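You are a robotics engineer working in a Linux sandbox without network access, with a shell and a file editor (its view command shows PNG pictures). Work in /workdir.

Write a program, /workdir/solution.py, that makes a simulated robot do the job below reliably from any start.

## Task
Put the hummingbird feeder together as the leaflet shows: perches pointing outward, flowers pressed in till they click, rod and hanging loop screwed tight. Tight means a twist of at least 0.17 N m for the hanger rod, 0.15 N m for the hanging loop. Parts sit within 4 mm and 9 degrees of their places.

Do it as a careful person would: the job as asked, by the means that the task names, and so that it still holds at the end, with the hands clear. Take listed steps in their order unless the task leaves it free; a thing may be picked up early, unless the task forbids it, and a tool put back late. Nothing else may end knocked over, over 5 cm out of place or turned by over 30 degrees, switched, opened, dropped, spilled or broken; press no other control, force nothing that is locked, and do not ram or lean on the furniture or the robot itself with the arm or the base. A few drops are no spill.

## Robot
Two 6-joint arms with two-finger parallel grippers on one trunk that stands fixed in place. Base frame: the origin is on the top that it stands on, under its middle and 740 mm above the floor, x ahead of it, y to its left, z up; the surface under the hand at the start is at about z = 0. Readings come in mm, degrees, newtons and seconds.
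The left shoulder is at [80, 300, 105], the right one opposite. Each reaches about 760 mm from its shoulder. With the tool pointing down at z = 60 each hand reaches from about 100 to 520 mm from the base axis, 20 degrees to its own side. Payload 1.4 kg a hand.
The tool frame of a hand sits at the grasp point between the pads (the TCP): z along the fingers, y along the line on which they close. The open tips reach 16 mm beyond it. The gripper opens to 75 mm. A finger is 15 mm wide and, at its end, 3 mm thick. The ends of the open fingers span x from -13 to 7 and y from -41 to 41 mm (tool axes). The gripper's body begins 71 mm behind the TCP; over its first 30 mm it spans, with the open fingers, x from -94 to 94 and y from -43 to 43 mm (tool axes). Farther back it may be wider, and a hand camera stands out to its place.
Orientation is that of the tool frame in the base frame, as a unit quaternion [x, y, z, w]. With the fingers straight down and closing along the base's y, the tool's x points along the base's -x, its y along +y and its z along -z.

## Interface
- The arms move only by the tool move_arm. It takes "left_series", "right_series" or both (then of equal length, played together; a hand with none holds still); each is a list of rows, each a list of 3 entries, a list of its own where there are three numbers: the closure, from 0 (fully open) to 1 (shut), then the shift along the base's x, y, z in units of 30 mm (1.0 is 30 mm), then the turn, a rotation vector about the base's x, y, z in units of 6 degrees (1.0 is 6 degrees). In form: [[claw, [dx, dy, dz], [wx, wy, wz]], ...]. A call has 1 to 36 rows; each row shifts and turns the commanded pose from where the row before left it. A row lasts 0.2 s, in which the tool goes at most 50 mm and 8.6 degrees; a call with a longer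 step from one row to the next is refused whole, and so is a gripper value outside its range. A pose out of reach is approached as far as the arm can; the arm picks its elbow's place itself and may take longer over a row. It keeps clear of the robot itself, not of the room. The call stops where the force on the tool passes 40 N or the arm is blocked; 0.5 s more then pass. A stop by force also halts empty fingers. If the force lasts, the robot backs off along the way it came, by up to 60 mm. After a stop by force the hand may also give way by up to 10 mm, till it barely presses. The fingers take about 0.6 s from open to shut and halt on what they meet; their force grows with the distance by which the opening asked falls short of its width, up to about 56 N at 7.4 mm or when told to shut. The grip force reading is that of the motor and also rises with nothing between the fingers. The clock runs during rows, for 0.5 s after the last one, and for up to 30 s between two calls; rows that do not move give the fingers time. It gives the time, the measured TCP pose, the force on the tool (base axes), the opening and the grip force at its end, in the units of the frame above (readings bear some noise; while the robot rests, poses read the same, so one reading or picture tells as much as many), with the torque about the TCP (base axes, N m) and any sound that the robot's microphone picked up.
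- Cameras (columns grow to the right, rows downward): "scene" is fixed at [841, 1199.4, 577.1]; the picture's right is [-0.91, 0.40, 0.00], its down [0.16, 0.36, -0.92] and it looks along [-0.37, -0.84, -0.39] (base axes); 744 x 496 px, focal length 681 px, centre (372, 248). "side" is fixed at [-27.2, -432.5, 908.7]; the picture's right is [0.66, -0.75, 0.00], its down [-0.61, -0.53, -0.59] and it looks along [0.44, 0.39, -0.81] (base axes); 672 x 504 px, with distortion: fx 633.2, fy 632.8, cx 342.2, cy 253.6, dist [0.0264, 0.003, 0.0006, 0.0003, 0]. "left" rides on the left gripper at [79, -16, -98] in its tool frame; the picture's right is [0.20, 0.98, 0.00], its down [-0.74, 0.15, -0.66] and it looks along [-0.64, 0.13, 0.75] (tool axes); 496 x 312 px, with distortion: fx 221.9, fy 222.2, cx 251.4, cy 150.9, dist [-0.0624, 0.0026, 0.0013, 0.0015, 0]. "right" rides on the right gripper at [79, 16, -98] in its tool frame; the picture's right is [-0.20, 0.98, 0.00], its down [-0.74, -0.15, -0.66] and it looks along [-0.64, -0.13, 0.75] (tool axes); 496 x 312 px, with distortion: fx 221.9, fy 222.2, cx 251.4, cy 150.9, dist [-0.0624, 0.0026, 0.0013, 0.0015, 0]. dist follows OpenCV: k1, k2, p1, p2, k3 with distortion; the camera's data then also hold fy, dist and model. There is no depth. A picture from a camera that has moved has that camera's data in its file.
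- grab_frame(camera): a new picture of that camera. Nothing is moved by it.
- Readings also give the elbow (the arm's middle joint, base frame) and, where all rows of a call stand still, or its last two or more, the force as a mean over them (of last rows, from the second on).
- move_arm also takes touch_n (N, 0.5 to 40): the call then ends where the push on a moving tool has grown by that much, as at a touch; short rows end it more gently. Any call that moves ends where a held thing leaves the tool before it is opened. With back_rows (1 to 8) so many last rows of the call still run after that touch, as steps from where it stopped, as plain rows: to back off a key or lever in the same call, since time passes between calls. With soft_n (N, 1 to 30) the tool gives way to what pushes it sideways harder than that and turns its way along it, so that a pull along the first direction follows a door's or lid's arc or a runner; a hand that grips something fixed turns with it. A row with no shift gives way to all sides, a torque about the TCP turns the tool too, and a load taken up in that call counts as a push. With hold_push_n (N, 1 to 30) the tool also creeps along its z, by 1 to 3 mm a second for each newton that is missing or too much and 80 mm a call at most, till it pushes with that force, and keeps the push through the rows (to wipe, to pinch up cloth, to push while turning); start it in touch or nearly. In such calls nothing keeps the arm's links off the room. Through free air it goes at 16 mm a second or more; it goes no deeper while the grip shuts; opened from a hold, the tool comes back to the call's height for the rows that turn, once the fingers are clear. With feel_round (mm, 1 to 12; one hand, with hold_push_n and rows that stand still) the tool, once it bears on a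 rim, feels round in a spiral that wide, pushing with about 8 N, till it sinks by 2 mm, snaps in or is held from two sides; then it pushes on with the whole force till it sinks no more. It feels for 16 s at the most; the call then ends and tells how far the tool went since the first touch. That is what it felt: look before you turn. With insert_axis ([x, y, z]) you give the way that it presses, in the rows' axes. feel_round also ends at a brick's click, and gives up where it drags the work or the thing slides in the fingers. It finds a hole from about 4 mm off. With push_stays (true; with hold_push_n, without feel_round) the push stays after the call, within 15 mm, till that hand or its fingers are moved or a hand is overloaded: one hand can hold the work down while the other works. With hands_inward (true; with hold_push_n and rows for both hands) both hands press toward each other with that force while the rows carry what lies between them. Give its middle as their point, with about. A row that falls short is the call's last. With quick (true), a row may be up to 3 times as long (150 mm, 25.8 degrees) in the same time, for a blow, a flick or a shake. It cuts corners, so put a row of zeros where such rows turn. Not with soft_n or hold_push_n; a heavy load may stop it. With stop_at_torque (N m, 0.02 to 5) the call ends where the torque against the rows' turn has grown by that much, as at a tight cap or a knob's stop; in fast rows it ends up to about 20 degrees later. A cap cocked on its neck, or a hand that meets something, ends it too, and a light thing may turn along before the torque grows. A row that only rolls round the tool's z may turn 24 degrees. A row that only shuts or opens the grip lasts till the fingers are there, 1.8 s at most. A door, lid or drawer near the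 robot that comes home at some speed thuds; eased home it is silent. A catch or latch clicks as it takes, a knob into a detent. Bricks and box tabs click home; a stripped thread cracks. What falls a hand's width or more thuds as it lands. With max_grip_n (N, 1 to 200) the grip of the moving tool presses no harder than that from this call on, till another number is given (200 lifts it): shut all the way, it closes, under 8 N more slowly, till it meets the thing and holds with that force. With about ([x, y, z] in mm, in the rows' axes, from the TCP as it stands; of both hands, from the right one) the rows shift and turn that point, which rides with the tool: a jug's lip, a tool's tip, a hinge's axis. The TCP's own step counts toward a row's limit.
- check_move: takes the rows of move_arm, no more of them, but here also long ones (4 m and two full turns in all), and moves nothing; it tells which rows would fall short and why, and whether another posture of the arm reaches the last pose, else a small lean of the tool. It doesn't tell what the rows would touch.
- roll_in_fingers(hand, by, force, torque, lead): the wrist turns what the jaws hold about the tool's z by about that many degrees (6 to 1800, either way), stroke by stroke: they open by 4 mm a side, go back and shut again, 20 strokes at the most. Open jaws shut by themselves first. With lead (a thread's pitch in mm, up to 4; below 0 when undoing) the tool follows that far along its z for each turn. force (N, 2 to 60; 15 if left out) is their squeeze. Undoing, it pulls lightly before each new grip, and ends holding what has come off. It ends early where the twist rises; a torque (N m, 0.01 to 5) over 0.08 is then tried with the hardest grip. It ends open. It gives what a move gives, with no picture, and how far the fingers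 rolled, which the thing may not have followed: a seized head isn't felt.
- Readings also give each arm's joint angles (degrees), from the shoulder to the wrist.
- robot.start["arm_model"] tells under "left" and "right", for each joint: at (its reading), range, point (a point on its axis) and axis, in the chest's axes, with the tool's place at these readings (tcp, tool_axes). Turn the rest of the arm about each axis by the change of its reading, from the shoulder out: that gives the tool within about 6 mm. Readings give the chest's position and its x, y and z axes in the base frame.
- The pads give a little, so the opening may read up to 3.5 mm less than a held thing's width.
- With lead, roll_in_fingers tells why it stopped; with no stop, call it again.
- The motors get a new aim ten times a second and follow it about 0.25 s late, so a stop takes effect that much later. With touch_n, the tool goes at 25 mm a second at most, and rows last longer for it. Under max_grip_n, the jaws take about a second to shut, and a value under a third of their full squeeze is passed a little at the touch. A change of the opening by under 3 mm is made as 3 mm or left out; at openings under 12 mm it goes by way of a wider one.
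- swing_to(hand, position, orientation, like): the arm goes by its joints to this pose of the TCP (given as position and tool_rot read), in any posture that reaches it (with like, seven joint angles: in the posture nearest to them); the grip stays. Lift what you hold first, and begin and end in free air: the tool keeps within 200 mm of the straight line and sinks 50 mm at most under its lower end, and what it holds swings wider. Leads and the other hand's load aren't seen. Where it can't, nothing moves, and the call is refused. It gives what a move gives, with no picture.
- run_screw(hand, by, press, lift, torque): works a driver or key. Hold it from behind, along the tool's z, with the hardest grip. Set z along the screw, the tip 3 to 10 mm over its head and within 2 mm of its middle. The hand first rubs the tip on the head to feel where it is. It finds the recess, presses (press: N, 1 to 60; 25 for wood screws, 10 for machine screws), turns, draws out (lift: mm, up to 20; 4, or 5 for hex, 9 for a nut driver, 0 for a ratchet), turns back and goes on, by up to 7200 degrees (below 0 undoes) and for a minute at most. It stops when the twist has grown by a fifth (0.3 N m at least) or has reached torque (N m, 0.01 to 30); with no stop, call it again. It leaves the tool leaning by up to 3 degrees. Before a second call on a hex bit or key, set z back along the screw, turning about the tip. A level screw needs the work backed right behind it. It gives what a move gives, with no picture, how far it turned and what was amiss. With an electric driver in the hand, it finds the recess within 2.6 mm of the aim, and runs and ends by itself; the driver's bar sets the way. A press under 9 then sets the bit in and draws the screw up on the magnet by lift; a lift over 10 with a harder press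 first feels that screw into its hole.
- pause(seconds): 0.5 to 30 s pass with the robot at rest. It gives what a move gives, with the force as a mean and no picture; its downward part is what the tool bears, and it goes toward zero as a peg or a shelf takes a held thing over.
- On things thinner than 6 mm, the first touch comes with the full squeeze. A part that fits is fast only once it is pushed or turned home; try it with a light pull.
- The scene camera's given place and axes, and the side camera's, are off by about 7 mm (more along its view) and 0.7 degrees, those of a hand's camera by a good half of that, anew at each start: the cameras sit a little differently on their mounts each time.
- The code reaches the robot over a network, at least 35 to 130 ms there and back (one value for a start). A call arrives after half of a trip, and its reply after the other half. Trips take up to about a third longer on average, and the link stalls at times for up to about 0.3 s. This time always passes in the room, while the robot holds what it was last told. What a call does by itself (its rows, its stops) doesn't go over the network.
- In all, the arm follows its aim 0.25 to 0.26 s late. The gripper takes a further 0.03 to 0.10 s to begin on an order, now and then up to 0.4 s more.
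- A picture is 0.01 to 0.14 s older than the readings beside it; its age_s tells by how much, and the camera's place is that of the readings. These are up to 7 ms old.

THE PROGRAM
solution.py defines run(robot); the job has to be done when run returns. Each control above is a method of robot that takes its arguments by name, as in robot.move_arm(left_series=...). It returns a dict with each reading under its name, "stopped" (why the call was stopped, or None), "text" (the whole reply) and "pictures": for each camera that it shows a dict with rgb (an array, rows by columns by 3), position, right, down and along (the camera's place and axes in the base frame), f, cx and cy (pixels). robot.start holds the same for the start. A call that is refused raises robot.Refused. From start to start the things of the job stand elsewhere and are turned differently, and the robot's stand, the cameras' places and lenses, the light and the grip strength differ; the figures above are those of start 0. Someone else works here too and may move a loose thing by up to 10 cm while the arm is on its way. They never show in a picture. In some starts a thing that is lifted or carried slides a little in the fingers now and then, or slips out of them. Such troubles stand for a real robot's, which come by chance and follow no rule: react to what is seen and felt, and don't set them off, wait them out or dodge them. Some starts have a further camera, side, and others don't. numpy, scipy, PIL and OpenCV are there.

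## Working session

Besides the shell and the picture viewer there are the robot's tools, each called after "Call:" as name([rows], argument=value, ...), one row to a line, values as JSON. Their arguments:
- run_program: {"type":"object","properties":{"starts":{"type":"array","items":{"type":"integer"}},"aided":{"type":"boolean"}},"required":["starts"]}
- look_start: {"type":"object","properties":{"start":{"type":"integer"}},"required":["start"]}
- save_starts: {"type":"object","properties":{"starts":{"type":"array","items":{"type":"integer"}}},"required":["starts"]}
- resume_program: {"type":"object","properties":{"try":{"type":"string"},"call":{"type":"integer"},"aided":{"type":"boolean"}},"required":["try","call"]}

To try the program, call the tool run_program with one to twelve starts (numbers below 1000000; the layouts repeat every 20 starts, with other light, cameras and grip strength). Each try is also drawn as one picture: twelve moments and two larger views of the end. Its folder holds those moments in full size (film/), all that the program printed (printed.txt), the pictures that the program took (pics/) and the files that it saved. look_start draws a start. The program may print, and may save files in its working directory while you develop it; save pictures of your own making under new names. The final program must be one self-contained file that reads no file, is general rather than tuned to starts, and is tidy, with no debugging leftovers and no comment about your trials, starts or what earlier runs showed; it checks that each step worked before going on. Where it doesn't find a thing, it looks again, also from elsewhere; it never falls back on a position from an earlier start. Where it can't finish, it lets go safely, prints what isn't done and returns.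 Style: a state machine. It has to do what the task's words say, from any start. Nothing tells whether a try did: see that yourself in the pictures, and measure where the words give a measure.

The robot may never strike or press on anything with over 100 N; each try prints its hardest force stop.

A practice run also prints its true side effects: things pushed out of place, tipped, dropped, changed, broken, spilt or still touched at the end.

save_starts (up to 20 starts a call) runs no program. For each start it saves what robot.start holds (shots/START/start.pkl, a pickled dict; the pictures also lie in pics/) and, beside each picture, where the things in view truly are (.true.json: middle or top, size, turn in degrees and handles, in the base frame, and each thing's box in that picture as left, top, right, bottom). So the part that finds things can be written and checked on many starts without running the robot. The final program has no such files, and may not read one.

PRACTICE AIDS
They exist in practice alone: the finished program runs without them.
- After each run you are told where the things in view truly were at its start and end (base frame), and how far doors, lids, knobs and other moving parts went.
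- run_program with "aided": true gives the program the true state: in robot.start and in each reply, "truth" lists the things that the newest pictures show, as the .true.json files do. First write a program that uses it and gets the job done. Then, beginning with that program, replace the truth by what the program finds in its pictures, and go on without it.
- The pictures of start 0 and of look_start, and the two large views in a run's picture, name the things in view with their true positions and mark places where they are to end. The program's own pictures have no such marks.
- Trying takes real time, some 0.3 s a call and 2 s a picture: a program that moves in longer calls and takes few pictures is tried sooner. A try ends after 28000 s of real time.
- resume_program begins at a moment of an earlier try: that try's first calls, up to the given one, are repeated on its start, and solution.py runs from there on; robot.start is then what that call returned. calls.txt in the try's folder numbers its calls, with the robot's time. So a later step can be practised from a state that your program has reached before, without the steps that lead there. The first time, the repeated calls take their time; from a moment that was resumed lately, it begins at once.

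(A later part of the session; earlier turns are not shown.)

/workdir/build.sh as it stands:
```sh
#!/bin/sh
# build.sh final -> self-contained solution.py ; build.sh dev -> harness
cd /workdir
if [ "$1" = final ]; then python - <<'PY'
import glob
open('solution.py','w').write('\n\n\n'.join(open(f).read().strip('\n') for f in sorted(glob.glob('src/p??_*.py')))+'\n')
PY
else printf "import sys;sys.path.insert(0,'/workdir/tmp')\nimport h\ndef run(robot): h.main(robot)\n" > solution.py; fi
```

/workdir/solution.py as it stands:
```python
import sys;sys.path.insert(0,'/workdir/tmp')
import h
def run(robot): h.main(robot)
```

Call:
run_program(starts=[323,321,325,328,329,338], aided=true)

```text
start 323: the program ran to its end; ended at 1911 s after 914 calls; force stops 0; side effects: none; picture: runs/069_start323/film.png
truly, at the start (base frame, mm): feeder basin middle [417.0, -127.0, 34.0], turned 173.0 degrees; feeder cover middle [297.0, -401.0, 10.0], turned 176.0 degrees; bird perch middle [156.0, 252.0, 6.0], turned -139.0 degrees; bird perch middle [172.0, 192.0, 6.0], turned 65.0 degrees; bird perch middle [333.0, 72.0, 14.0], turned -18.0 degrees; bird perch middle [224.0, -67.0, 6.0], turned 135.0 degrees; ant moat middle [529.0, -478.0, 10.0], turned 34.0 degrees; feeding flower middle [475.0, 303.0, 11.0], turned -72.0 degrees; feeding flower middle [465.0, 161.0, 11.0], turned 39.0 degrees; feeding flower middle [463.0, 59.0, 11.0], turned 14.0 degrees; feeding flower middle [217.0, 37.0, 11.0], turned -5.0 degrees; hanger rod middle [470.0, -310.0, 66.0], turned -90.0 degrees; hanging loop middle [248.0, -168.0, 8.0], turned -12.0 degrees; leaflet middle [669.0, -3.0, 133.0], turned -94.0 degrees
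truly, at the end (base frame, mm): feeder basin middle [339.0, -36.0, 34.0], turned 128.0 degrees; feeder cover middle [338.0, -36.0, 44.0], turned -142.0 degrees; bird perch middle [277.0, 42.0, 24.0], turned 128.0 degrees; bird perch middle [401.0, -115.0, 24.0], turned -52.0 degrees; bird perch middle [260.0, -98.0, 24.0], turned -142.0 degrees; bird perch middle [418.0, 26.0, 24.0], turned 38.0 degrees; ant moat middle [338.0, -37.0, 139.0], turned 68.0 degrees; feeding flower middle [377.0, -5.0, 40.0], turned -80.0 degrees; feeding flower middle [299.0, -67.0, 40.0], turned 9.0 degrees; feeding flower middle [369.0, -76.0, 40.0], turned 8.0 degrees; feeding flower middle [307.0, 3.0, 40.0], turned -7.0 degrees; hanger rod middle [339.0, -36.0, 107.0], turned -64.0 degrees; hanging loop middle [339.0, -36.0, 174.0], turned 48.0 degrees
perch 1 is on
line_up: the left arm was stopped: stopped in row 6 (left hand): the held thing left the tool; the commanded pose is now the measured one
perch 2 is on
perch 3 is on
grasp: the fingers did not close on the perch as they should
perch 4 is on
approach: the cover is not as it was seen
cover 1 is on
flower 1 is on
flower 2 is on
flower 3 is on
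flower 4 is on
rod 1 is on
rod is tight, at about 0.40 N m
grasp: the right arm was stopped: stopped in row 10 (right hand): the held thing left the tool; the commanded pose is now the measured one
moat 1 is on
loop 1 is on
loop is tight, at about 0.43 N m
the feeder is together

start 321: the program ran to its end; ended at 1265 s after 568 calls; force stops 0; side effects: none; picture: runs/069_start321/film.png
truly, at the start (base frame, mm): feeder basin middle [325.0, -72.0, 34.0], turned 67.0 degrees; feeder cover middle [203.0, -449.0, 10.0], turned -150.0 degrees; bird perch middle [228.0, 289.0, 6.0], turned -80.0 degrees; bird perch middle [274.0, 398.0, 6.0], turned 45.0 degrees; bird perch middle [522.0, 197.0, 6.0], turned 1.0 degrees; bird perch middle [163.0, 100.0, 6.0], turned -171.0 degrees; ant moat middle [451.0, -491.0, 10.0], turned 80.0 degrees; feeding flower middle [529.0, 104.0, 11.0], turned 122.0 degrees; feeding flower middle [305.0, 122.0, 10.0], turned 5.0 degrees; feeding flower middle [528.0, -77.0, 11.0], turned -158.0 degrees; feeding flower middle [433.0, 323.0, 10.0], turned 93.0 degrees; hanger rod middle [470.0, -310.0, 66.0], turned -90.0 degrees; hanging loop middle [235.0, -253.0, 8.0], turned -92.0 degrees; leaflet middle [666.0, -94.0, 133.0], turned -92.0 degrees
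truly, at the end (base frame, mm): feeder basin middle [249.0, -42.0, 34.0], turned 97.0 degrees; feeder cover middle [385.0, -388.0, 17.0], turned -46.0 degrees; bird perch middle [349.0, -30.0, 24.0], turned 7.0 degrees; bird perch middle [150.0, -53.0, 24.0], turned -173.0 degrees; bird perch middle [237.0, 58.0, 24.0], turned 97.0 degrees; bird perch middle [261.0, -141.0, 24.0], turned -83.0 degrees; ant moat middle [451.0, -491.0, 10.0], turned 80.0 degrees; feeding flower middle [361.0, -224.0, 11.0], turned 145.0 degrees; feeding flower middle [351.0, -352.0, 11.0], turned 104.0 degrees; feeding flower middle [528.0, -77.0, 11.0], turned -158.0 degrees; feeding flower middle [421.0, -354.0, 16.0], turned 65.0 degrees; hanger rod middle [470.0, -310.0, 66.0], turned -91.0 degrees; hanging loop middle [235.0, -253.0, 8.0], turned -92.0 degrees
perch 1 is on
perch 2 is on
perch 3 is on
perch 4 is on
cover 1 is on
push_home: the left arm was stopped: left hand out of reach, approached as far as the arm can
flower 2 is on
check_part: the flower does not sit in its place
line_up: the feeder is not where it was
find_feeder_again: the feeder is not in sight
find_feeder_again: the feeder is not in sight
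find_feeder_again: the feeder is not in sight
find_feeder_again: the feeder is not in sight
find_feeder_again: the feeder is not in sight
find_feeder_again: the feeder is not in sight
find_feeder_again: the feeder is not in sight
find_feeder_again: the feeder is not in sight
find_feeder_again: the feeder is not in sight
find_feeder_again: the feeder is not in sight
find_feeder_again: the feeder is not in sight
not done: flower, rod, moat, loop

start 325: the program ran to its end; ended at 3182 s after 1484 calls; force stops 1, the hardest at 99 N; side effects: none; picture: runs/069_start325/film.png
truly, at the start (base frame, mm): feeder basin middle [413.0, 41.0, 34.0], turned -87.0 degrees; feeder cover middle [196.0, -75.0, 10.0], turned 156.0 degrees; bird perch middle [173.0, 216.0, 6.0], turned -86.0 degrees; bird perch middle [487.0, 278.0, 6.0], turned 153.0 degrees; bird perch middle [255.0, 100.0, 6.0], turned 28.0 degrees; bird perch middle [304.0, 228.0, 15.0], turned 17.0 degrees; ant moat middle [429.0, -136.0, 10.0], turned -144.0 degrees; feeding flower middle [231.0, 169.0, 11.0], turned 93.0 degrees; feeding flower middle [434.0, 438.0, 11.0], turned 146.0 degrees; feeding flower middle [278.0, 337.0, 11.0], turned 141.0 degrees; feeding flower middle [275.0, 401.0, 11.0], turned 22.0 degrees; hanger rod middle [470.0, -210.0, 66.0], turned -90.0 degrees; hanging loop middle [402.0, -362.0, 8.0], turned 140.0 degrees; leaflet middle [668.0, 95.0, 133.0], turned -95.0 degrees
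truly, at the end (base frame, mm): feeder basin middle [334.0, -7.0, 34.0], turned -121.0 degrees; feeder cover middle [334.0, -7.0, 44.0], turned 148.0 degrees; bird perch middle [280.0, -79.0, 19.0], turned -98.0 degrees; bird perch middle [248.0, 45.0, 24.0], turned 149.0 degrees; bird perch middle [145.0, 48.0, 6.0], turned -60.0 degrees; bird perch middle [381.0, -6.0, 46.0], turned 16.0 degrees; ant moat middle [334.0, -8.0, 139.0], turned -131.0 degrees; feeding flower middle [308.0, -49.0, 40.0], turned 55.0 degrees; feeding flower middle [377.0, -33.0, 40.0], turned 97.0 degrees; feeding flower middle [292.0, 20.0, 40.0], turned 113.0 degrees; feeding flower middle [361.0, 36.0, 40.0], turned -1.0 degrees; hanger rod middle [334.0, -7.0, 107.0], turned -92.0 degrees; hanging loop middle [334.0, -6.0, 174.0], turned 72.0 degrees
approach: the basin is not as it was seen
perch 1 is on
perch 2 is on
perch 3 is on
perch 4 is on
cover 1 is on
flower 1 is on
flower 2 is on
push_home: the left arm was stopped: left hand out of reach, approached as far as the arm can
flower 4 is on
enter: the right arm was stopped: stopped in row 5 (right hand): the force on the tool passed its limit at 99 N (the readings are from after the stop); the commanded pose is now the measured one
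line_up: the feeder is not where it was
rod 1 is on
rod is tight, at about 0.40 N m
moat 1 is on
line_up: the feeder is not where it was
enter: the feeder is not where it was
enter: the feeder is not where it was
line_up: the feeder is not where it was
enter: the feeder is not where it was
loop 1 is on
loop is tight, at about 0.40 N m
inspect: the perch does not sit in its place
not done: perch

start 328: the program ran to its end; ended at 1944 s after 886 calls; force stops 0; side effects: none; picture: runs/069_start328/film.png
truly, at the start (base frame, mm): feeder basin middle [312.0, 68.0, 34.0], turned -101.0 degrees; feeder cover middle [224.0, -230.0, 10.0], turned 126.0 degrees; bird perch middle [454.0, 269.0, 12.0], turned 91.0 degrees; bird perch middle [291.0, 238.0, 6.0], turned -132.0 degrees; bird perch middle [503.0, 353.0, 6.0], turned 143.0 degrees; bird perch middle [530.0, 527.0, 6.0], turned 15.0 degrees; ant moat middle [427.0, -197.0, 17.0], turned -11.0 degrees; feeding flower middle [357.0, 573.0, 11.0], turned 13.0 degrees; feeding flower middle [474.0, 413.0, 11.0], turned -131.0 degrees; feeding flower middle [499.0, 123.0, 11.0], turned -33.0 degrees; feeding flower middle [247.0, 432.0, 11.0], turned 10.0 degrees; hanger rod middle [470.0, -110.0, 66.0], turned -90.0 degrees; hanging loop middle [464.0, -294.0, 8.0], turned 105.0 degrees
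truly, at the end (base frame, mm): feeder basin middle [259.0, 13.0, 34.0], turned -146.0 degrees; feeder cover middle [258.0, 13.0, 44.0], turned -146.0 degrees; bird perch middle [204.0, 97.0, 24.0], turned 124.0 degrees; bird perch middle [175.0, -42.0, 24.0], turned -146.0 degrees; bird perch middle [343.0, 69.0, 24.0], turned 34.0 degrees; bird perch middle [315.0, -70.0, 24.0], turned -56.0 degrees; ant moat middle [260.0, 13.0, 139.0], turned -101.0 degrees; feeding flower middle [300.0, 41.0, 40.0], turned -27.0 degrees; feeding flower middle [217.0, -14.0, 40.0], turned -153.0 degrees; feeding flower middle [286.0, -28.0, 40.0], turned -43.0 degrees; feeding flower middle [231.0, 55.0, 40.0], turned -13.0 degrees; hanger rod middle [259.0, 13.0, 107.0], turned -101.0 degrees; hanging loop middle [258.0, 13.0, 174.0], turned -179.0 degrees
perch 1 is on
perch 2 is on
perch 3 is on
perch 4 is on
cover 1 is on
flower 1 is on
flower 2 is on
flower 3 is on
flower 4 is on
rod 1 is on
rod is tight, at about 0.35 N m
grasp: the fingers did not close on the moat as they should
moat 1 is on
loop 1 is on
loop is tight, at about 0.40 N m
the feeder is together

start 329: the program ran to its end; ended at 1765 s after 863 calls; force stops 0; side effects: hb flower1 is still touched; picture: runs/069_start329/film.png
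truly, at the start (base frame, mm): feeder basin middle [377.0, 90.0, 34.0], turned 89.0 degrees; feeder cover middle [173.0, -69.0, 10.0], turned -95.0 degrees; bird perch middle [373.0, 220.0, 6.0], turned -90.0 degrees; bird perch middle [504.0, 294.0, 6.0], turned 101.0 degrees; bird perch middle [249.0, 360.0, 6.0], turned 50.0 degrees; bird perch middle [416.0, 610.0, 6.0], turned -6.0 degrees; ant moat middle [436.0, -209.0, 19.0], turned 89.0 degrees; feeding flower middle [266.0, 508.0, 11.0], turned 95.0 degrees; feeding flower middle [511.0, 481.0, 11.0], turned 64.0 degrees; feeding flower middle [513.0, 408.0, 11.0], turned -173.0 degrees; feeding flower middle [308.0, 237.0, 11.0], turned -174.0 degrees; hanger rod middle [470.0, -110.0, 66.0], turned -90.0 degrees; hanging loop middle [518.0, -240.0, 8.0], turned -114.0 degrees
truly, at the end (base frame, mm): feeder basin middle [327.0, 23.0, 34.0], turned 69.0 degrees; feeder cover middle [326.0, 23.0, 44.0], turned -111.0 degrees; bird perch middle [292.0, -71.0, 24.0], turned -111.0 degrees; bird perch middle [362.0, 117.0, 24.0], turned 69.0 degrees; bird perch middle [421.0, -13.0, 24.0], turned -21.0 degrees; bird perch middle [233.0, 58.0, 24.0], turned 159.0 degrees; ant moat middle [328.0, 22.0, 139.0], turned 36.0 degrees; feeding flower middle [344.0, 69.0, 40.0], turned 50.0 degrees; feeding flower middle [373.0, 5.0, 40.0], turned 34.0 degrees; feeding flower middle [309.0, -24.0, 40.0], turned 166.0 degrees; feeding flower middle [280.0, 40.0, 40.0], turned -179.0 degrees; hanger rod middle [327.0, 23.0, 107.0], turned -96.0 degrees; hanging loop middle [327.0, 23.0, 174.0], turned 47.0 degrees; leaflet middle [665.0, 106.0, 133.0], turned -92.0 degrees
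perch 1 is on
perch 2 is on
perch 3 is on
perch 4 is on
cover 1 is on
flower 1 is on
flower 2 is on
flower 3 is on
flower 4 is on
rod 1 is on
rod is tight, at about 0.42 N m
moat 1 is on
loop 1 is on
loop is tight, at about 0.45 N m
inspect: the flower does not sit in its place
                     ~~~^^^
  File "/workdir/tmp/h.py", line 70, in hgt
    return ' h %.1f'%job.height(arm) if CUR[0] in('enter','push_home') and arm.load else ''
                     ~~~~~~~~~~^^^^^
  File "/workdir/src/p90_job.py", line 354, in height
    return (arm.pose @ arm.hold - self.goal())[2, 3]
                                  ~~~~~~~~~^^
  File "/workdir/src/p90_job.py", line 350, in goal
    return moved(self.feeder.parts(self.step.carrier)[0].T @ self.seat, above * UP)
                                   ^^^^^^^^^
  File "/workdir/src/p90_job.py", line 40, in step
    return self.feeder.steps_left()[0]
           ~~~~~~~~~~~~~~~~~~~~~~~~^^^
IndexError: list index out of range

start 338: the program ran to its end; ended at 1910 s after 889 calls; force stops 0; side effects: none; picture: runs/069_start338/film.png
truly, at the start (base frame, mm): feeder basin middle [381.0, -61.0, 34.0], turned -13.0 degrees; feeder cover middle [232.0, -403.0, 10.0], turned 19.0 degrees; bird perch middle [205.0, 286.0, 6.0], turned -45.0 degrees; bird perch middle [496.0, 338.0, 6.0], turned -138.0 degrees; bird perch middle [412.0, 350.0, 6.0], turned -39.0 degrees; bird perch middle [565.0, 201.0, 6.0], turned 44.0 degrees; ant moat middle [329.0, -227.0, 10.0], turned -139.0 degrees; feeding flower middle [297.0, 185.0, 11.0], turned 80.0 degrees; feeding flower middle [465.0, 268.0, 11.0], turned -76.0 degrees; feeding flower middle [281.0, 94.0, 11.0], turned -1.0 degrees; feeding flower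 middle [490.0, 113.0, 11.0], turned 47.0 degrees; hanger rod middle [470.0, -310.0, 66.0], turned -90.0 degrees; hanging loop middle [556.0, -391.0, 8.0], turned 50.0 degrees; leaflet middle [609.0, -86.0, 133.0], turned -89.0 degrees
truly, at the end (base frame, mm): feeder basin middle [239.0, -34.0, 34.0], turned 15.0 degrees; feeder cover middle [239.0, -34.0, 44.0], turned 105.0 degrees; bird perch middle [336.0, -7.0, 24.0], turned 15.0 degrees; bird perch middle [142.0, -60.0, 24.0], turned -165.0 degrees; bird perch middle [265.0, -130.0, 24.0], turned -75.0 degrees; bird perch middle [213.0, 63.0, 24.0], turned 105.0 degrees; ant moat middle [239.0, -34.0, 139.0], turned -73.0 degrees; feeding flower middle [226.0, 15.0, 40.0], turned 71.0 degrees; feeding flower middle [288.0, -21.0, 40.0], turned -87.0 degrees; feeding flower middle [191.0, -46.0, 40.0], turned 1.0 degrees; feeding flower middle [252.0, -82.0, 40.0], turned 75.0 degrees; hanger rod middle [239.0, -34.0, 107.0], turned -61.0 degrees; hanging loop middle [240.0, -34.0, 174.0], turned -27.0 degrees
perch 1 is on
perch 2 is on
perch 3 is on
perch 4 is on
cover 1 is on
flower 1 is on
flower 2 is on
flower 3 is on
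flower 4 is on
rod 1 is on
rod is tight, at about 0.38 N m
moat 1 is on
enter: the loop is not seen well in the fingers
loop 1 is on
loop is tight, at about 0.42 N m
the feeder is together
```

```bash
cd /workdir; for d in runs/069*; do echo $d $(grep -c "heard snap" $d/log.txt) snaps $(grep -c "heard pop" $d/log.txt) pops $(grep -c "^press_flower" $d/log.txt) presses; grep "   press 5" $d/log.txt | cut -c11-50 | tr '\n' '|'; echo; done
```

```text
runs/069_start321 3 snaps 1 pops 1 presses
 F [-1.3 -0.4  4.2]  h 2.6| F [-0.5  0.2  7.1]  h 2.8| F [-0.3  1.6  4.2]  h 2.2|
runs/069_start323 4 snaps 0 pops 0 presses
 F [-0.2 -0.3  5.7]  h 0.6| F [-0.3  0.4  4.3]  h 0.8| F [-1.   0.7  5.2]  h -0.7| F [-1.3  0.5  5.3]  h 34.3|
runs/069_start325 4 snaps 0 pops 0 presses
 F [-1.4  1.4  4.8]  h -0.1| F [1.  0.2 5.2]  h 2.5| F [-0.1 -0.2  5.5]  h 1.8| F [-1.5  0.5  5. ]  h 35.2|
runs/069_start328 4 snaps 0 pops 0 presses
 F [-1.3  1.7  4.4]  h -1.2| F [-1.3  1.4  3.9]  h -0.4| F [0.  1.2 5.8]  h -0.4| F [-0.6  0.5  4.7]  h 35.3|
runs/069_start329 5 snaps 1 pops 0 presses
 F [-1.   1.4  3.9]  h 2.1| F [-1.   1.6  3.8]  h -0.3| F [-0.8  0.8  5.5]  h 1.5| F [-1.1  0.6  4. ]  h 35.5|
runs/069_start338 4 snaps 0 pops 0 presses
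 F [-0.7  0.6  4.4]  h -1.0| F [-0.2  0.6  4.7]  h -0.0| F [-0.1  2.   4. ]  h 0.4| F [-2.   3.2  1.5]  h 34.7|
```

```bash
cd /workdir; for s in 321 325; do echo == $s; grep -n -B22 -A34 -m1 "SHORT" runs/069_start$s/log.txt | cut -c1-190; done
```

```text
== 321
282-   line err [ 0.4 -1.   0.5] F [-0.4 -0.5  1.4] 
283-   grip 0 -> 29.6 g 46.5
284-   line err [-0.  -0.2 -0.6] F [ 0.3 -0.2 -1.5] 
285-    fit flower v[289] s 0.92 seen 208 d [ 0.6 -0.5  1.6 -0.4 -4.  -1.2]
286-line_up call 289 t 636
287-    fit asm v[291] s 0.80 seen 1314 d [ 2.6 -0.3  0.   0.2  0.   0.1]
288-    fit asm v[291] s 0.98 seen 666 d [ 0.  -0.1  0.  -0.   0.   0.5]
289-    fit flower v[291] s 0.72 seen 208 d [ 0.2  0.2  0.8  1.  -0.2  1. ]
290-   rel [-0.3  2.2 27.2] [ 0.1 -0.6 -0. ] miss [-4.4  2.3]
291-enter call 291 t 642
292-   hover miss [0.2 0.4] n 296  h 14.8
293-    fit asm v[297] s 0.83 seen 1343 d [ 0.   0.1 -0.3 -0.2 -0.  -0.1]
294-    fit asm v[297] s 0.99 seen 721 d [ 0.  -0.   0.1  0.   0.   0. ]
295-    fit flower v[297] s 0.72 seen 202 d [ 0.   0.2 -0.1  0.6  0.3  0.1]
296-   rel [ 0.3 -0.6 15.2] [-0.5 -0.3  0.2] miss [0.  0.6]
297-   nod to 33.6 at 33.2 F [-2.   0.   0.8]  h 3.2
298-push_home call 298 t 655
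299-   line err [ 0.3 -0.8  3.1] F [-0.4  0.1  2.8]  h 3.1
300-   press 3 F [-1.2  0.4  1.8]  h 3.8
301-  heard snap
302-   press 9 F [-0.6 -0.5  8.3]  h 3.3
303-   press 5 F [-1.3 -0.4  4.2]  h 2.6
304:  SHORT ([245.5, 9.4, 64.5], [34.6, 17.1, 0.0, 112.8, 51.7, 53.7, 87.9])
305-  TROUBLE the left arm was stopped: left hand out of reach, approached as far as the arm can
306-recover call 303 t 663
307-   press -0.0 F [-0.8  0.2  4.1] 
308-   press -0.0 F [0.4 0.1 1.9] 
309-choose_part call 308 t 671
310-  plan flower [433. 323.  10.] [0.59 0.29 0.75] left mount w 30 cost 2.5 tilts 19 22 to [201. -48.  30.]
311-approach call 308 t 671
312-   grip 75 -> 74.5 g 0.1
313-    fit flower v[311] s 0.88 seen 156 d [ 0.1  0.9  0.2  2.4  1.7 -0.4]
314-grasp call 311 t 677
315-   grip 42 -> 41.4 g 0.0
316-   line err [1.  1.4 1.9] F [-0.4  0.   1.1] 
317-    fit flower v[314, 311] s 0.83 seen 325 d [ 0.2  0.   0.4 -2.6 -0.8 -0.3]
318-   line err [ 1.3 -0.5  1.6] F [ 0.3 -0.4  1.1] 
319-   nod to 14.2 at 15.1 F [-2.3 -1.2  0.1] 
320-   grip 0 -> 30.0 g 46.5
321-   line err [ 0.5 -0.9  1.3] F [-0.2 -0.4 -1.6] 
322-    fit flower v[319] s 0.84 seen 153 d [-0.2  0.   3.1 -1.3  0.6  0.2]
323-line_up call 319 t 689
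324-    fit asm v[321] s 0.69 seen 1495 d [-1.   0.2 -0.3 -0.3 -0.1 -0.9]
325-    fit asm v[321] s 0.87 seen 874 d [-0.3 -0.1  0.3  0.1 -0.  -0.4]
326-    fit flower v[321] s 0.67 seen 154 d [-0.5 -0.   0.2  0.6  0.5 -0.4]
327-    fit flower v[321] s 0.66 seen 154 d [-0.9  0.4 -0.1  0.6  0.7 -0.3]
328-    fit flower v[321] s 0.66 seen 156 d [-3.  -0.1 -0.9 -1.3 16.  -0.4]
329-    fit flower v[321] s 0.69 seen 163 d [ -0.4   0.1  -2.    1.9 -13.5  -0.5]
330-    fit flower v[321] s 0.66 seen 154 d [-6.1 -0.7 -3.3 -4.  36.3  0.2]
331-    fit flower v[321] s 0.33 seen 133 d [ 7.8  3.3 -4.4  0.2  0.7  1.4]
332-   rel [ 1.4  0.2 28.5] [-0.8 -0.5  0.9] miss [-2.4  2.4]
333-enter call 321 t 695
334-   hover miss [-0.1  0.5] n 323  h 14.8
335-    fit asm v[324] s 0.68 seen 1561 d [ 0.4 -0.   0.1  0.   0.1  0.3]
336-    fit asm v[324] s 0.88 seen 842 d [-0.2 -0.   0.2  0.1 -0.  -0.1]
337-    fit flower v[324] s 0.69 seen 156 d [ 1.2  0.3 -0.6  0.  -2.2  0.1]
338-    fit flower v[324] s 0.69 seen 157 d [ 1.8 -0.3 -1.2 -0.5 -2.3 -0.2]
== 325
375-   line err [-0.3  0.   0.1] F [-0.6 -0.4  1. ] 
376-   grip 0 -> 29.4 g 54.9
377-   line err [-0.7 -0.7 -0.4] F [-0.3 -0.4 -1.4] 
378-    fit flower v[359] s 0.82 seen 209 d [ 0.7  0.2  1.1 -0.3  1.4 -0.5]
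379-line_up call 359 t 754
380-    fit asm v[361] s 0.79 seen 1415 d [ 0.7 -0.  -0.2  0.   0.2 -0.3]
381-    fit asm v[361] s 0.84 seen 855 d [-0.1  0.  -0.   0.  -0.  -0.2]
382-    fit flower v[361] s 0.76 seen 202 d [ 0.6  0.   0.5 -0.  -1.1  0. ]
383-   rel [-0.6  1.3 28.7] [ 0.1 -1.1  0.8] miss [-1.5  3.6]
384-enter call 361 t 758
385-   hover miss [ 0. -0.] n 365  h 16.2
386-    fit asm v[366] s 0.76 seen 1483 d [ 0.5  0.3 -0.1  0.1 -0.2  0.4]
387-    fit asm v[366] s 0.82 seen 876 d [ 0.   0.1 -0.1  0.   0.  -0.4]
388-    fit flower v[366] s 0.75 seen 206 d [ 0.2 -0.1  0.3 -0.3 -0.2  0.3]
389-   rel [-0.1 -1.2 16.6] [-0.6 -0.5  0.1] miss [-0.4 -0.3]
390-   nod to 33.3 at 31.9 F [-0.3  1.8 -0. ]  h 2.3
391-push_home call 367 t 769
392-   line err [-0.1 -0.7  2.1] F [ 0.5 -1.3  3. ]  h 2.1
393-   press 3 F [ 0.4 -0.5  2.5]  h 2.6
394-  heard snap
395-   press 9 F [-0.4  0.3  8.2]  h 1.9
396-   press 5 F [-0.1 -0.2  5.5]  h 1.8
397:  SHORT ([312.2, -46.9, 63.0], [62.9, 31.5, 0.0, 80.2, 66.3, 98.1, -100.2])
398-  TROUBLE the left arm was stopped: left hand out of reach, approached as far as the arm can
399-recover call 372 t 777
400-   press -0.0 F [ 1.  -2.8  5.7] 
401-   press -0.0 F [-0.9 -0.8  1.3] 
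402-choose_part call 377 t 784
403-  plan flower [435. 437.  10.] [-0. -0.  1.] left mount w 30 cost 1.9 tilts 14 15 to [378.  -1.  30.]
404-approach call 377 t 784
405-   grip 75 -> 75.0 g 0.0
406-    fit flower v[381] s 0.89 seen 190 d [-0.3 -0.6  0.5  0.3 -0.3  0.1]
407-grasp call 381 t 796
408-   grip 42 -> 42.0 g 0.0
409-   line err [-0.1  1.3  2.3] F [-0.2 -0.1  1.1] 
410-    fit flower v[384, 381] s 0.83 seen 406 d [-0.9 -1.   1.6 -0.2 -0.5 -0.1]
411-   line err [-0.1  0.6  1.1] F [-0.   0.1  1.6] 
412-   grip 0 -> 29.4 g 55.0
413-   line err [ 0.   0.8 -0.3] F [-0.1  0.  -1.8] 
414-    fit flower v[388] s 0.79 seen 179 d [-0.   0.2  1.4 -1.1  1.4 -1. ]
415-line_up call 388 t 805
416-    fit asm v[390] s 0.81 seen 1408 d [-1.5  0.1 -0.2 -0.  -0.2 -0.4]
417-    fit asm v[390] s 0.82 seen 915 d [-0.   0.   0.2  0.1 -0.  -0.2]
418-    fit flower v[390] s 0.75 seen 172 d [ 0.7 -0.1  0.1  0.   0.5  0.6]
419-   rel [ 2.4  1.9 28.7] [-0.3  0.4  0.6] miss [1.4 2.3]
420-enter call 390 t 811
421-   hover miss [ 0.2 -0.5] n 396  h 16.4
422-    fit asm v[397] s 0.72 seen 1728 d [-0.1  0.1  0.1 -0.   0.3  0.5]
423-    fit asm v[397] s 0.76 seen 1013 d [-0.1  0.   0.2  0.  -0.1 -0.4]
424-    fit flower v[397] s 0.67 seen 176 d [ 0.8 -0.2  0.2  0.1 -3.3 -1.2]
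425-    fit flower v[397] s 0.64 seen 173 d [-0.  -0.3 -0.7 -0.3 -2.7 -1.1]
426-    fit flower v[397] s 0.67 seen 176 d [-2.  -0.1 -2.1  3.1 12.1 -1.5]
427-    fit flower v[397] s 0.64 seen 188 d [  1.1   0.1  -1.7  -3.3 -16.8  -1.3]
428-    fit flower v[397] s 0.67 seen 176 d [-4.4  0.4 -4.1  8.  32.  -0.5]
429-    fit flower v[397] s 0.07 seen 187 d [ 2.8  1.5 -1.2  1.4  3.2  4.8]
430-   rel [ 2.6 -0.2 16.7] [ 1.7 -4.1 -1.4] miss [ 1.7 -0.8]
431-   hover miss [-0.2 -0.2] n 398  h 15.5
```

```bash
cd /workdir && awk '/^inspect/{c=1} c' runs/069_start329/log.txt | cut -c1-170 | head -90
```

```text
inspect call 807 t 1636
    fit asm v[810, 812, 814] s 0.70 seen 5780 d [-3.4  2.6  0.5  0.2  0.1 -3.6]
    fit perch v[810, 812, 814] s 0.62 seen 240 d [ 0.9  0.7 -0.3  0.8  0.2  0.5]
    fit perch v[810, 812, 814] s 0.92 seen 210 d [-0.4  0.3  1.1 -2.4  1.1  1.3]
    fit perch v[810, 812, 814] s 0.86 seen 384 d [ 1.1 -0.5 -0.5  4.8 -2.1  0.6]
    fit perch v[810, 812, 814] s 0.92 seen 495 d [ 0.2  0.2 -0.5 -0.1 -4.3 -0.1]
    fit flower v[810, 812, 814] s 0.85 seen 396 d [ 0.5  0.2 -0.4 -0.5 -1.2  0.2]
    fit flower v[810, 812, 814] s 0.75 seen 360 d [ 0.6 -0.1  0.2 -0.2 -1.3 -1.1]
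    fit flower v[810, 812, 814] s 0.60 seen 273 d [-0.5 -0.   1.6 16.7  3.9 -1.2]
    fit asm v[817, 819, 821] s 0.72 seen 5095 d [ 0.1  0.2 -0.6 -0.3 -0.1  0.1]
    fit flower v[817, 819, 821] s 0.86 seen 436 d [-0.9  0.8 -0.8  1.6 -0.6 -0.5]
    fit flower v[810, 812, 814] s 0.45 seen 294 d [ 0.1 -0.4  2.2 14.4  2.3 -1.3]
    fit asm v[824, 826, 828] s 0.65 seen 5306 d [ 0.5 -0.1  1.   0.3 -0.1  0.1]
    fit flower v[824, 826, 828] s 0.61 seen 364 d [-1.2 -0.2  2.2  9.   4.3 -1.7]
  TROUBLE the flower does not sit in its place
recover call 828 t 1700
   press -0.0 F [-0.6  0.  -0.2] 
   press -0.0 F [ 0.6  0.8 -2.2] 
choose_part call 832 t 1705
  plan flower [373.   5.  42.] [-0.15  0.08  0.99] right mount w 30 cost 2.3 tilts 24 14 to [373.   6.  30.]
approach call 832 t 1705
   grip 75 -> 74.5 g 0.0
    fit flower v[836] s 0.87 seen 187 d [ 0.3 -1.   0.7 -7.7 -0.4  0.5]
grasp call 836 t 1718
   grip 42 -> 41.6 g 0.0
   line err [ 2.1 -0.3  2.7] F [-0.  -0.2  0.8] 
    fit flower v[839, 836] s 0.88 seen 414 d [ 0.6 -0.7 -1.8 -2.9  0.8 -0.2]
   line err [ 1.3 -0.7 -1.5] F [ 0.2 -0.6  2.7] 
   grip 0 -> 29.7 g 54.1
  heard pop
   line err [2.8 0.8 3.8] F [ 0.4 -0.7 -1.3] 
    fit flower v[843] s 0.80 seen 221 d [ 0.2  0.4 -0.5 -2.9 -1.3  1.1]
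line_up call 843 t 1729
    fit asm v[845] s 0.68 seen 1896 d [0.1 0.3 0.  0.  0.5 0. ]
    fit asm v[845] s 0.87 seen 508 d [-0.4 -0.3 -0.1  0.  -0.  -0.9]
    fit flower v[845] s 0.77 seen 222 d [ 0.  -0.1 -0.2  0.2 -0.2  0. ]
   rel [ 2.5  1.  30.8] [-0.  -0.4 -0.1] miss [ 0.5 -2.1]
enter call 845 t 1730
   hover miss [ 0.6 -0.4] n 851  h 11.7
    fit asm v[852] s 0.66 seen 1794 d [-0.4  0.5  0.4 -0.   0.2  0.5]
    fit asm v[852] s 0.88 seen 608 d [-0.3 -0.1 -0.4 -0.  -0.1 -0.3]
    fit flower v[852] s 0.79 seen 215 d [-0.  -0.2 -0.5 -0.2  0.7 -0.7]
   rel [ 1.5 -0.2 11.1] [-0.2  0.3 -1.4] miss [ 1.2 -1. ]
   hover miss [-0.2 -0.3] n 857  h 13.9
    fit asm v[858] s 0.65 seen 1614 d [-0.4  0.2 -0.2  0.1 -0.1 -0.2]
    fit asm v[858] s 0.84 seen 573 d [-0.2 -0.3 -0.2  0.  -0.   0.1]
    fit flower v[858] s 0.79 seen 215 d [-0.1 -0.1 -0.4  0.2  0.4 -0.1]
   rel [ 0.4 -0.1 13.9] [ 0.2  0.1 -0.6] miss [-0.  -0.6]
   nod to 33.2 at 34.1 F [-1.6 -0.7  0.4]  h 4.5
push_home call 859 t 1759
   line err [0.7 0.5 1.3] F [-0.3 -0.4  2.2]  h 1.3
   press 3 F [-0.3 -0.3  2.1]  h 2.1
  heard snap
   press 9 F [-1.8 -0.1  8.9]  h 1.7
Traceback (most recent call last):
  File "/workdir/tmp/h.py", line 129, in main
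    try: script(job,robot) if script else job.run()
                                          ~~~~~~~^^
  File "/workdir/src/p90_job.py", line 29, in run
    state = state()
  File "/workdir/tmp/h.py", line 90, in w
    try: r=g(s)
           ~^^^
  File "/workdir/src/p90_job.py", line 452, in push_home
    self.let_go(arm, self.move.grip.width, step.rise)
    ~~~~~~~~~~~^^^^^^^^^^^^^^^^^^^^^^^^^^^^^^^^^^^^^^
  File "/workdir/src/p90_job.py", line 317, in let_go
    arm.press(5 * (arm.load.kind is FLOWER))
    ~~~~~~~~~^^^^^^^^^^^^^^^^^^^^^^^^^^^^^^^
  File "/workdir/tmp/h.py", line 67, in w
    r=g(s,*a,**k);after(s,r,*a,**k);return r
                  ~~~~~^^^^^^^^^^^^
  File "/workdir/tmp/h.py", line 74, in <lambda>
    wrap_(Arm,'press',lambda s,r,f,*a:log('   press',f,'F',s.felt[:3].round(1),hgt(s)))
                                                                               ~~~^^^
  File "/workdir/tmp/h.py", line 70, in hgt
    return ' h %.1f'%job.height(arm) if CUR[0] in('enter','push_home') and arm.load else ''
                     ~~~~~~~~~~^^^^^
  File "/workdir/src/p90_job.py", line 354, in height
    return (arm.pose @ arm.hold - self.goal())[2, 3]
                                  ~~~~~~~~~^^
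  File "/workdir/src/p90_job.py", line 350, in goal
    return moved(self.feeder.parts(self.step.carrier)[0].T @ self.seat, above * UP)
                                   ^^^^^^^^^
  File "/workdir/src/p90_job.py", line 40, in step
    return self.feeder.steps_left()[0]
           ~~~~~~~~~~~~~~~~~~~~~~~~^^^
IndexError: list index out of range

end call 863 t 1765 cpu 65 wall 1890 mem 480
```

```bash
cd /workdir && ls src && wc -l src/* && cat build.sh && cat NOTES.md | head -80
```

```text
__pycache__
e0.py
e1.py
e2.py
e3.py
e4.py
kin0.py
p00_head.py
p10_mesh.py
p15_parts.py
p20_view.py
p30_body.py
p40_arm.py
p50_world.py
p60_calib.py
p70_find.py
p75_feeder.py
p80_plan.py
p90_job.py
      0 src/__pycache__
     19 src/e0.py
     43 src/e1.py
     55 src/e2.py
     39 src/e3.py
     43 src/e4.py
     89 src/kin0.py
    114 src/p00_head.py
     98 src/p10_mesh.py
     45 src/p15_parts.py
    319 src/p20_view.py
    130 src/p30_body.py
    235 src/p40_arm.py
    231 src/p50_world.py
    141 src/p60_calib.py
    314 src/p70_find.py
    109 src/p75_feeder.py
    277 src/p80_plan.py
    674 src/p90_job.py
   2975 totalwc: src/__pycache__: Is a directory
```

```bash
cd /workdir && cat src/p40*
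```

```text
# ---------------------------------------------------------------- moving an arm
STIFFNESS = np.array([80, 80, 80, 10, 10, 10.0])                 # N m for a radian
FRICTION = np.array([0.29, 0.32, 0.32, 0.52, 0.58, 0.48]) * DEG  # how far an unloaded joint trails its aim
DRAG = 0.115 / STIFFNESS                                         # and how much farther for a N m of load
GIVE = np.array([0.04, 0.04, 0.05, 0.33, 0.7, 0.4]) * DEG        # unread bending for a N m
PLAY = np.array([0.1, 0.05, 0.01, 0.01, 0.03, 0.05]) * DEG       # unread slack in the gears
RUN_UP = np.array([1.2, 1.2, 1.2, 1.8, 1.8, 1.8]) * DEG
FREE, NOD = np.zeros(6), np.eye(6)[1]


class Trouble(Exception):
    """A step did not work out; the state machine decides what to try next."""


class Lag:
    """How far each joint comes to rest behind its aim, learnt as the arm moves."""

    def __init__(self):
        self.weights = np.tile([1.0, 0.0, 0.0], (6, 1))
        self.doubt = np.tile(np.diag([0.15, 0.4, 0.12 * DEG]) ** 2, (6, 1, 1))

    @staticmethod
    def terms(load, direction):
        return np.stack([direction * (FRICTION + DRAG * np.abs(load)), DRAG * load, np.ones_like(load)], -1)

    def expect(self, load, direction):
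        return (self.terms(load, direction) * self.weights).sum(-1)

    def learn(self, joints, load, direction, lag):
        misses = np.clip(lag - self.expect(load, direction), -0.5 * DEG, 0.5 * DEG)
        for k in np.flatnonzero(joints):
            terms = self.terms(load, direction)[k]
            gain = self.doubt[k] @ terms / (terms @ self.doubt[k] @ terms + (0.18 * DEG) ** 2)
            self.weights[k] += gain * misses[k]
            self.doubt[k] += np.diag([0.01, 0.02, 0.015 * DEG]) ** 2 - np.outer(gain, terms @ self.doubt[k])


class Arm:
    """One arm. Poses are true ones: the readings are corrected by what calibration has found."""

    def __init__(self, robot, name):
        self.robot, self.name, self.side = robot, name, SIDES[name]
        self.base, self.offsets, self.mount = np.eye(4), np.zeros(6), stated_mount(self.side)
        self.lag, self.direction = Lag(), np.zeros(6)
        self.push = FREE               # force and torque that the tool is told to exert
        self.closure, self.squeeze = 0.0, 200
        self.load = self.hold = None   # the thing in the fingers, and its pose in the tool's frame
        self.clicks = 0                # snaps of flowers going home that its replies have told of, less pops of flowers coming out
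        self.white = None              # the table's colour in this arm's camera
        self.foot = np.array([60.0, 300 * self.side])
        self.shunned = []              # postures that the arm has failed to get to
        self.take(robot.start)
        self.aim = self.read.copy()

    def take(self, reply):
        key = self.name + "_"
        self.read = inverse(self.side, pose(Rotation.from_quat(reply[key + "tool_rot"]).as_matrix(), reply[key + "position"]))
        self.felt = np.r_[reply.get(key + "mean force", reply[key + "wrist_force"]), reply[key + "ft_torque"]]
        self.width = reply[key + "grip_width"]
        self.listen(reply)

    def listen(self, reply):
        heard = str(reply.get("heard", ""))
        self.clicks += heard.count("snap") - heard.count("pop")

    def torques(self, q, wrench):
        return jacobian(self.side, q).T @ (wrench * [1e-3, 1e-3, 1e-3, 1, 1, 1]) if wrench.any() else np.zeros(6)

    @property
    def bent(self):
        """The joint angles as read, with the bending and slack that the motors don't see."""
        load = weight_torques(self.side, self.read) - self.torques(self.read, self.push)
        return self.read + GIVE * load - PLAY * self.direction

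    @property
    def q(self):
        return self.bent + self.offsets

    @property
    def pose(self):
        return self.tools(self.q)[0]

    def tools(self, Q):
        return self.base @ link_frames(self.side, Q)[-1]

    def reach(self, tools):
        return inverse(self.side, inv(self.base) @ tools)

    def room(self, Q):
        """Degrees left to the nearest joint limit, to the stretched elbow, to the wrist over the foot, or to a shunned posture."""
        room = np.minimum(Q - LOWEST - np.maximum(self.offsets, 0), HIGHEST + np.minimum(self.offsets, 0) - Q).min(-1)
        room = np.minimum(room, (Q[..., 2] - FOREARM_BEND - 24 * DEG) / 2) / DEG
        room = np.minimum(room, (wrist_radius(Q) - 45) / 3)
        for q in self.shunned[-6:]:
            room = np.minimum(room, 0.35 * np.linalg.norm(Q - q, axis=-1) / DEG - 1)
        return np.where(np.isnan(room), -99.0, room)

    def body(self, Q, tool_balls):
        """Balls that fill the whole arm, for each of some postures."""
        return np.concatenate([carry(self.base @ F, balls) for F, balls in zip(link_frames(self.side, Q), LINK_BALLS + [tool_balls])], 1)

    def balls(self, width=None):
        balls = hand_balls(self.side, self.width if width is None else width)
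        return balls if self.load is None else np.vstack([balls, carry(self.hold[None], self.load.kind.balls)[0]])

    def resync(self):
        """Gives the arm an absolute aim where it stands, in free air."""
        T = forward(self.side, self.read)
        self.aim = self.read.copy()
        self.take(self.robot.swing_to(hand=self.name, position=T[:3, 3].tolist(),
                                      orientation=Rotation.from_matrix(T[:3, :3]).as_quat().tolist()))

    def rows(self, aims):
        rows, before = [], forward(self.side, self.aim)
        for T in link_frames(self.side, aims)[-1]:
            step, turn = (T[:3, 3] - before[:3, 3]) / 30, rotvec(T[:3, :3] @ before[:3, :3].T) / (6 * DEG)
            parts = int(max(norm(step) / 1.6, norm(turn) / 1.4)) + 1
            rows += [[self.closure, (step / parts).tolist(), (turn / parts).tolist()]] * parts
            before = T
        return rows

    def send(self, aims, still=2, **extra):
        """Plays joint aims, one a row; raises Trouble if the robot did not go through with them."""
        aims = np.clip(aims, LOWEST + 0.3 * DEG, HIGHEST - 0.3 * DEG)
        rows = self.rows(aims) + [[self.closure, [0, 0, 0], [0, 0, 0]]] * still
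        for first in range(0, len(rows), 36):
            reply = self.robot.move_arm(**{self.name + "_series": rows[first:first + 36]}, max_grip_n=self.squeeze, **extra)
            self.take(reply)
            short = [k for k in reply if "out of reach" in k]
            if reply["stopped"] or short:
                self.aim = self.read.copy()
                self.shunned += [self.q, aims[-1]] * bool(short)
                raise Trouble(f"the {self.name} arm was stopped: {reply['stopped'] or short[0]}")
        self.aim = aims[-1].copy()

    def follow(self, path, push=None, still=2, free=True, **extra):
        """Goes through true joint angles, each joint led by its lag, while what the tool exerts goes over to push."""
        push = self.push if push is None else push
        at, run, aims = self.q, np.zeros(6), []
        for q, share in zip(path, np.linspace(0, 1, len(path) + 1)[1:]):
            effort = self.torques(q, self.push + share * (push - self.push))
            load = weight_torques(self.side, q) - effort
            step = np.where(np.abs(q - at) > 0.06 * DEG, q - at, 0)
            run = np.where(step * run < 0, step, run + step)
            at, self.direction = at + step, np.where(run, np.sign(run), self.direction)
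            aims.append(q - self.offsets - GIVE * load + PLAY * self.direction + effort / STIFFNESS
                        + self.lag.expect(load, np.clip(run / (0.15 * DEG), -1, 1)))
        self.push = push
        self.send(np.array(aims), still, **extra)
        if free and still >= 2 and not push.any():
            self.lag.learn(np.abs(run) > 0.7 * DEG, load, self.direction, self.aim - self.read)

    def straight(self, A, B, step=8.0, turn=3.0):
        """Joint angles along the straight way between two poses."""
        count = int(max(np.array(gap(A, B)) / (step, turn))) + 1
        path = self.reach(np.array([blend(A, B, (k + 1) / count) for k in range(count)]))
        if self.room(path).min() < -4:
            self.shunned.append(self.q)
            raise Trouble(f"the {self.name} arm cannot go straight there")
        return path

    def line(self, T, step=8.0, **how):
        self.follow(self.straight(self.pose, T, step), **how)

    def travel(self, corners):
        """Goes by the joints through corner postures, easing in and out of each leg."""
        path, at = [], self.q
        for q in corners:
            tools = self.tools(np.linspace(at, q, 9))
            length = np.sum([gap(A, B) for A, B in zip(tools, tools[1:])], 0)
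            count = int(max(length / (32, 6.2))) + 2
            t = np.arange(1, count + 1) / count
            path += list(at + (t - 0.5 * np.sin(2 * np.pi * t) / (2 * np.pi))[:, None] * (q - at))
            at = q
        self.follow(np.array(path))

    def lever(self, q, tip):
        """How a point of the tool moves for a radian of each joint."""
        points = self.tools(q + 1e-4 * np.vstack([np.zeros(6), np.eye(6)])) @ np.r_[tip, 1]
        return (points[1:, :3] - points[0, :3]).T / 1e-4

    def miss(self, tip, target):
        """By how much a nod of the shoulder would take the tool's tip past a target."""
        turn = (target - apply(self.pose, tip))[2] / self.lever(self.q, tip)[2, 1]
        miss = apply(self.tools(self.q + NOD * turn)[0], tip) - target
        return miss * (1, 1, 0)

    def hover(self, T, tip, height=3.5, tolerance=0.45):
        """Stops where a nod of the shoulder alone brings the tool's tip to where pose T has it.

        The joints stick on small corrections, so every attempt is a fresh run-up."""
        target, lead = apply(T, tip), np.zeros(3)
        J = self.lever(self.reach(T), tip)
        signs = np.array([1, 1, 1, -1, -np.sign(J[:, 0] @ J[:, 4]) or 1, 1])
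        run_up = signs * RUN_UP
        run_up[1] += max(J[2] @ run_up + 5, 0) / -J[2, 1]
        for attempt in range(9):
            q = self.reach(moved(T, lead)) + NOD * height / J[2, 1]
            self.follow(q - np.outer([1, 1, 0.6, 0.3, 0.1, 0], run_up))
            miss = self.miss(tip, target)
            if norm(miss) < tolerance + 0.06 * attempt:
                break
            lead -= miss / (attempt + 2)

    def nod(self, tip, height):
        """Lowers the tool's tip to a height by the shoulder alone."""
        turn = (height - apply(self.pose, tip)[2]) / self.lever(self.q, tip)[2, 1]
        self.follow(self.q + np.outer(np.linspace(0, turn, 5)[1:], NOD), free=False)

    def press(self, force, rows=3):
        """Pushes straight down where the tool stands."""
        self.follow(np.tile(self.q, (rows, 1)), np.r_[0, 0, -force, 0, 0, 0], free=False)

    def stir(self, radius, depth):
        """Aims deeper and leads the tool round in a small spiral, so that what it holds finds its hole."""
        T, share = self.pose, np.arange(1, 25) / 24
        offsets = radius * np.sin(np.pi * share)[:, None] ** 0.5 * np.c_[np.cos(6 * np.pi * share), np.sin(6 * np.pi * share), 0 * share]
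        self.follow(self.reach(np.array([moved(T, offset - depth * UP) for offset in offsets])), free=False)

    def grip(self, width, squeeze=200):
        """Opens or shuts the fingers. A thing that swings into line between them may be reported as gone, so the order is then repeated."""
        self.closure, self.squeeze = float(np.clip(1 - width / WIDEST, 0, 1)), squeeze
        try:
            self.send(self.aim[None], 2)
        except Trouble as trouble:
            if "left the tool" not in str(trouble):
                raise
            self.send(self.aim[None], 2)

    def picture(self):
        reply = self.robot.grab_frame(camera=self.name)
        self.listen(reply)
        view = View(reply["pictures"][self.name])
        view.arm, view.bent, view.opening = self, self.bent, self.width
        return view
```

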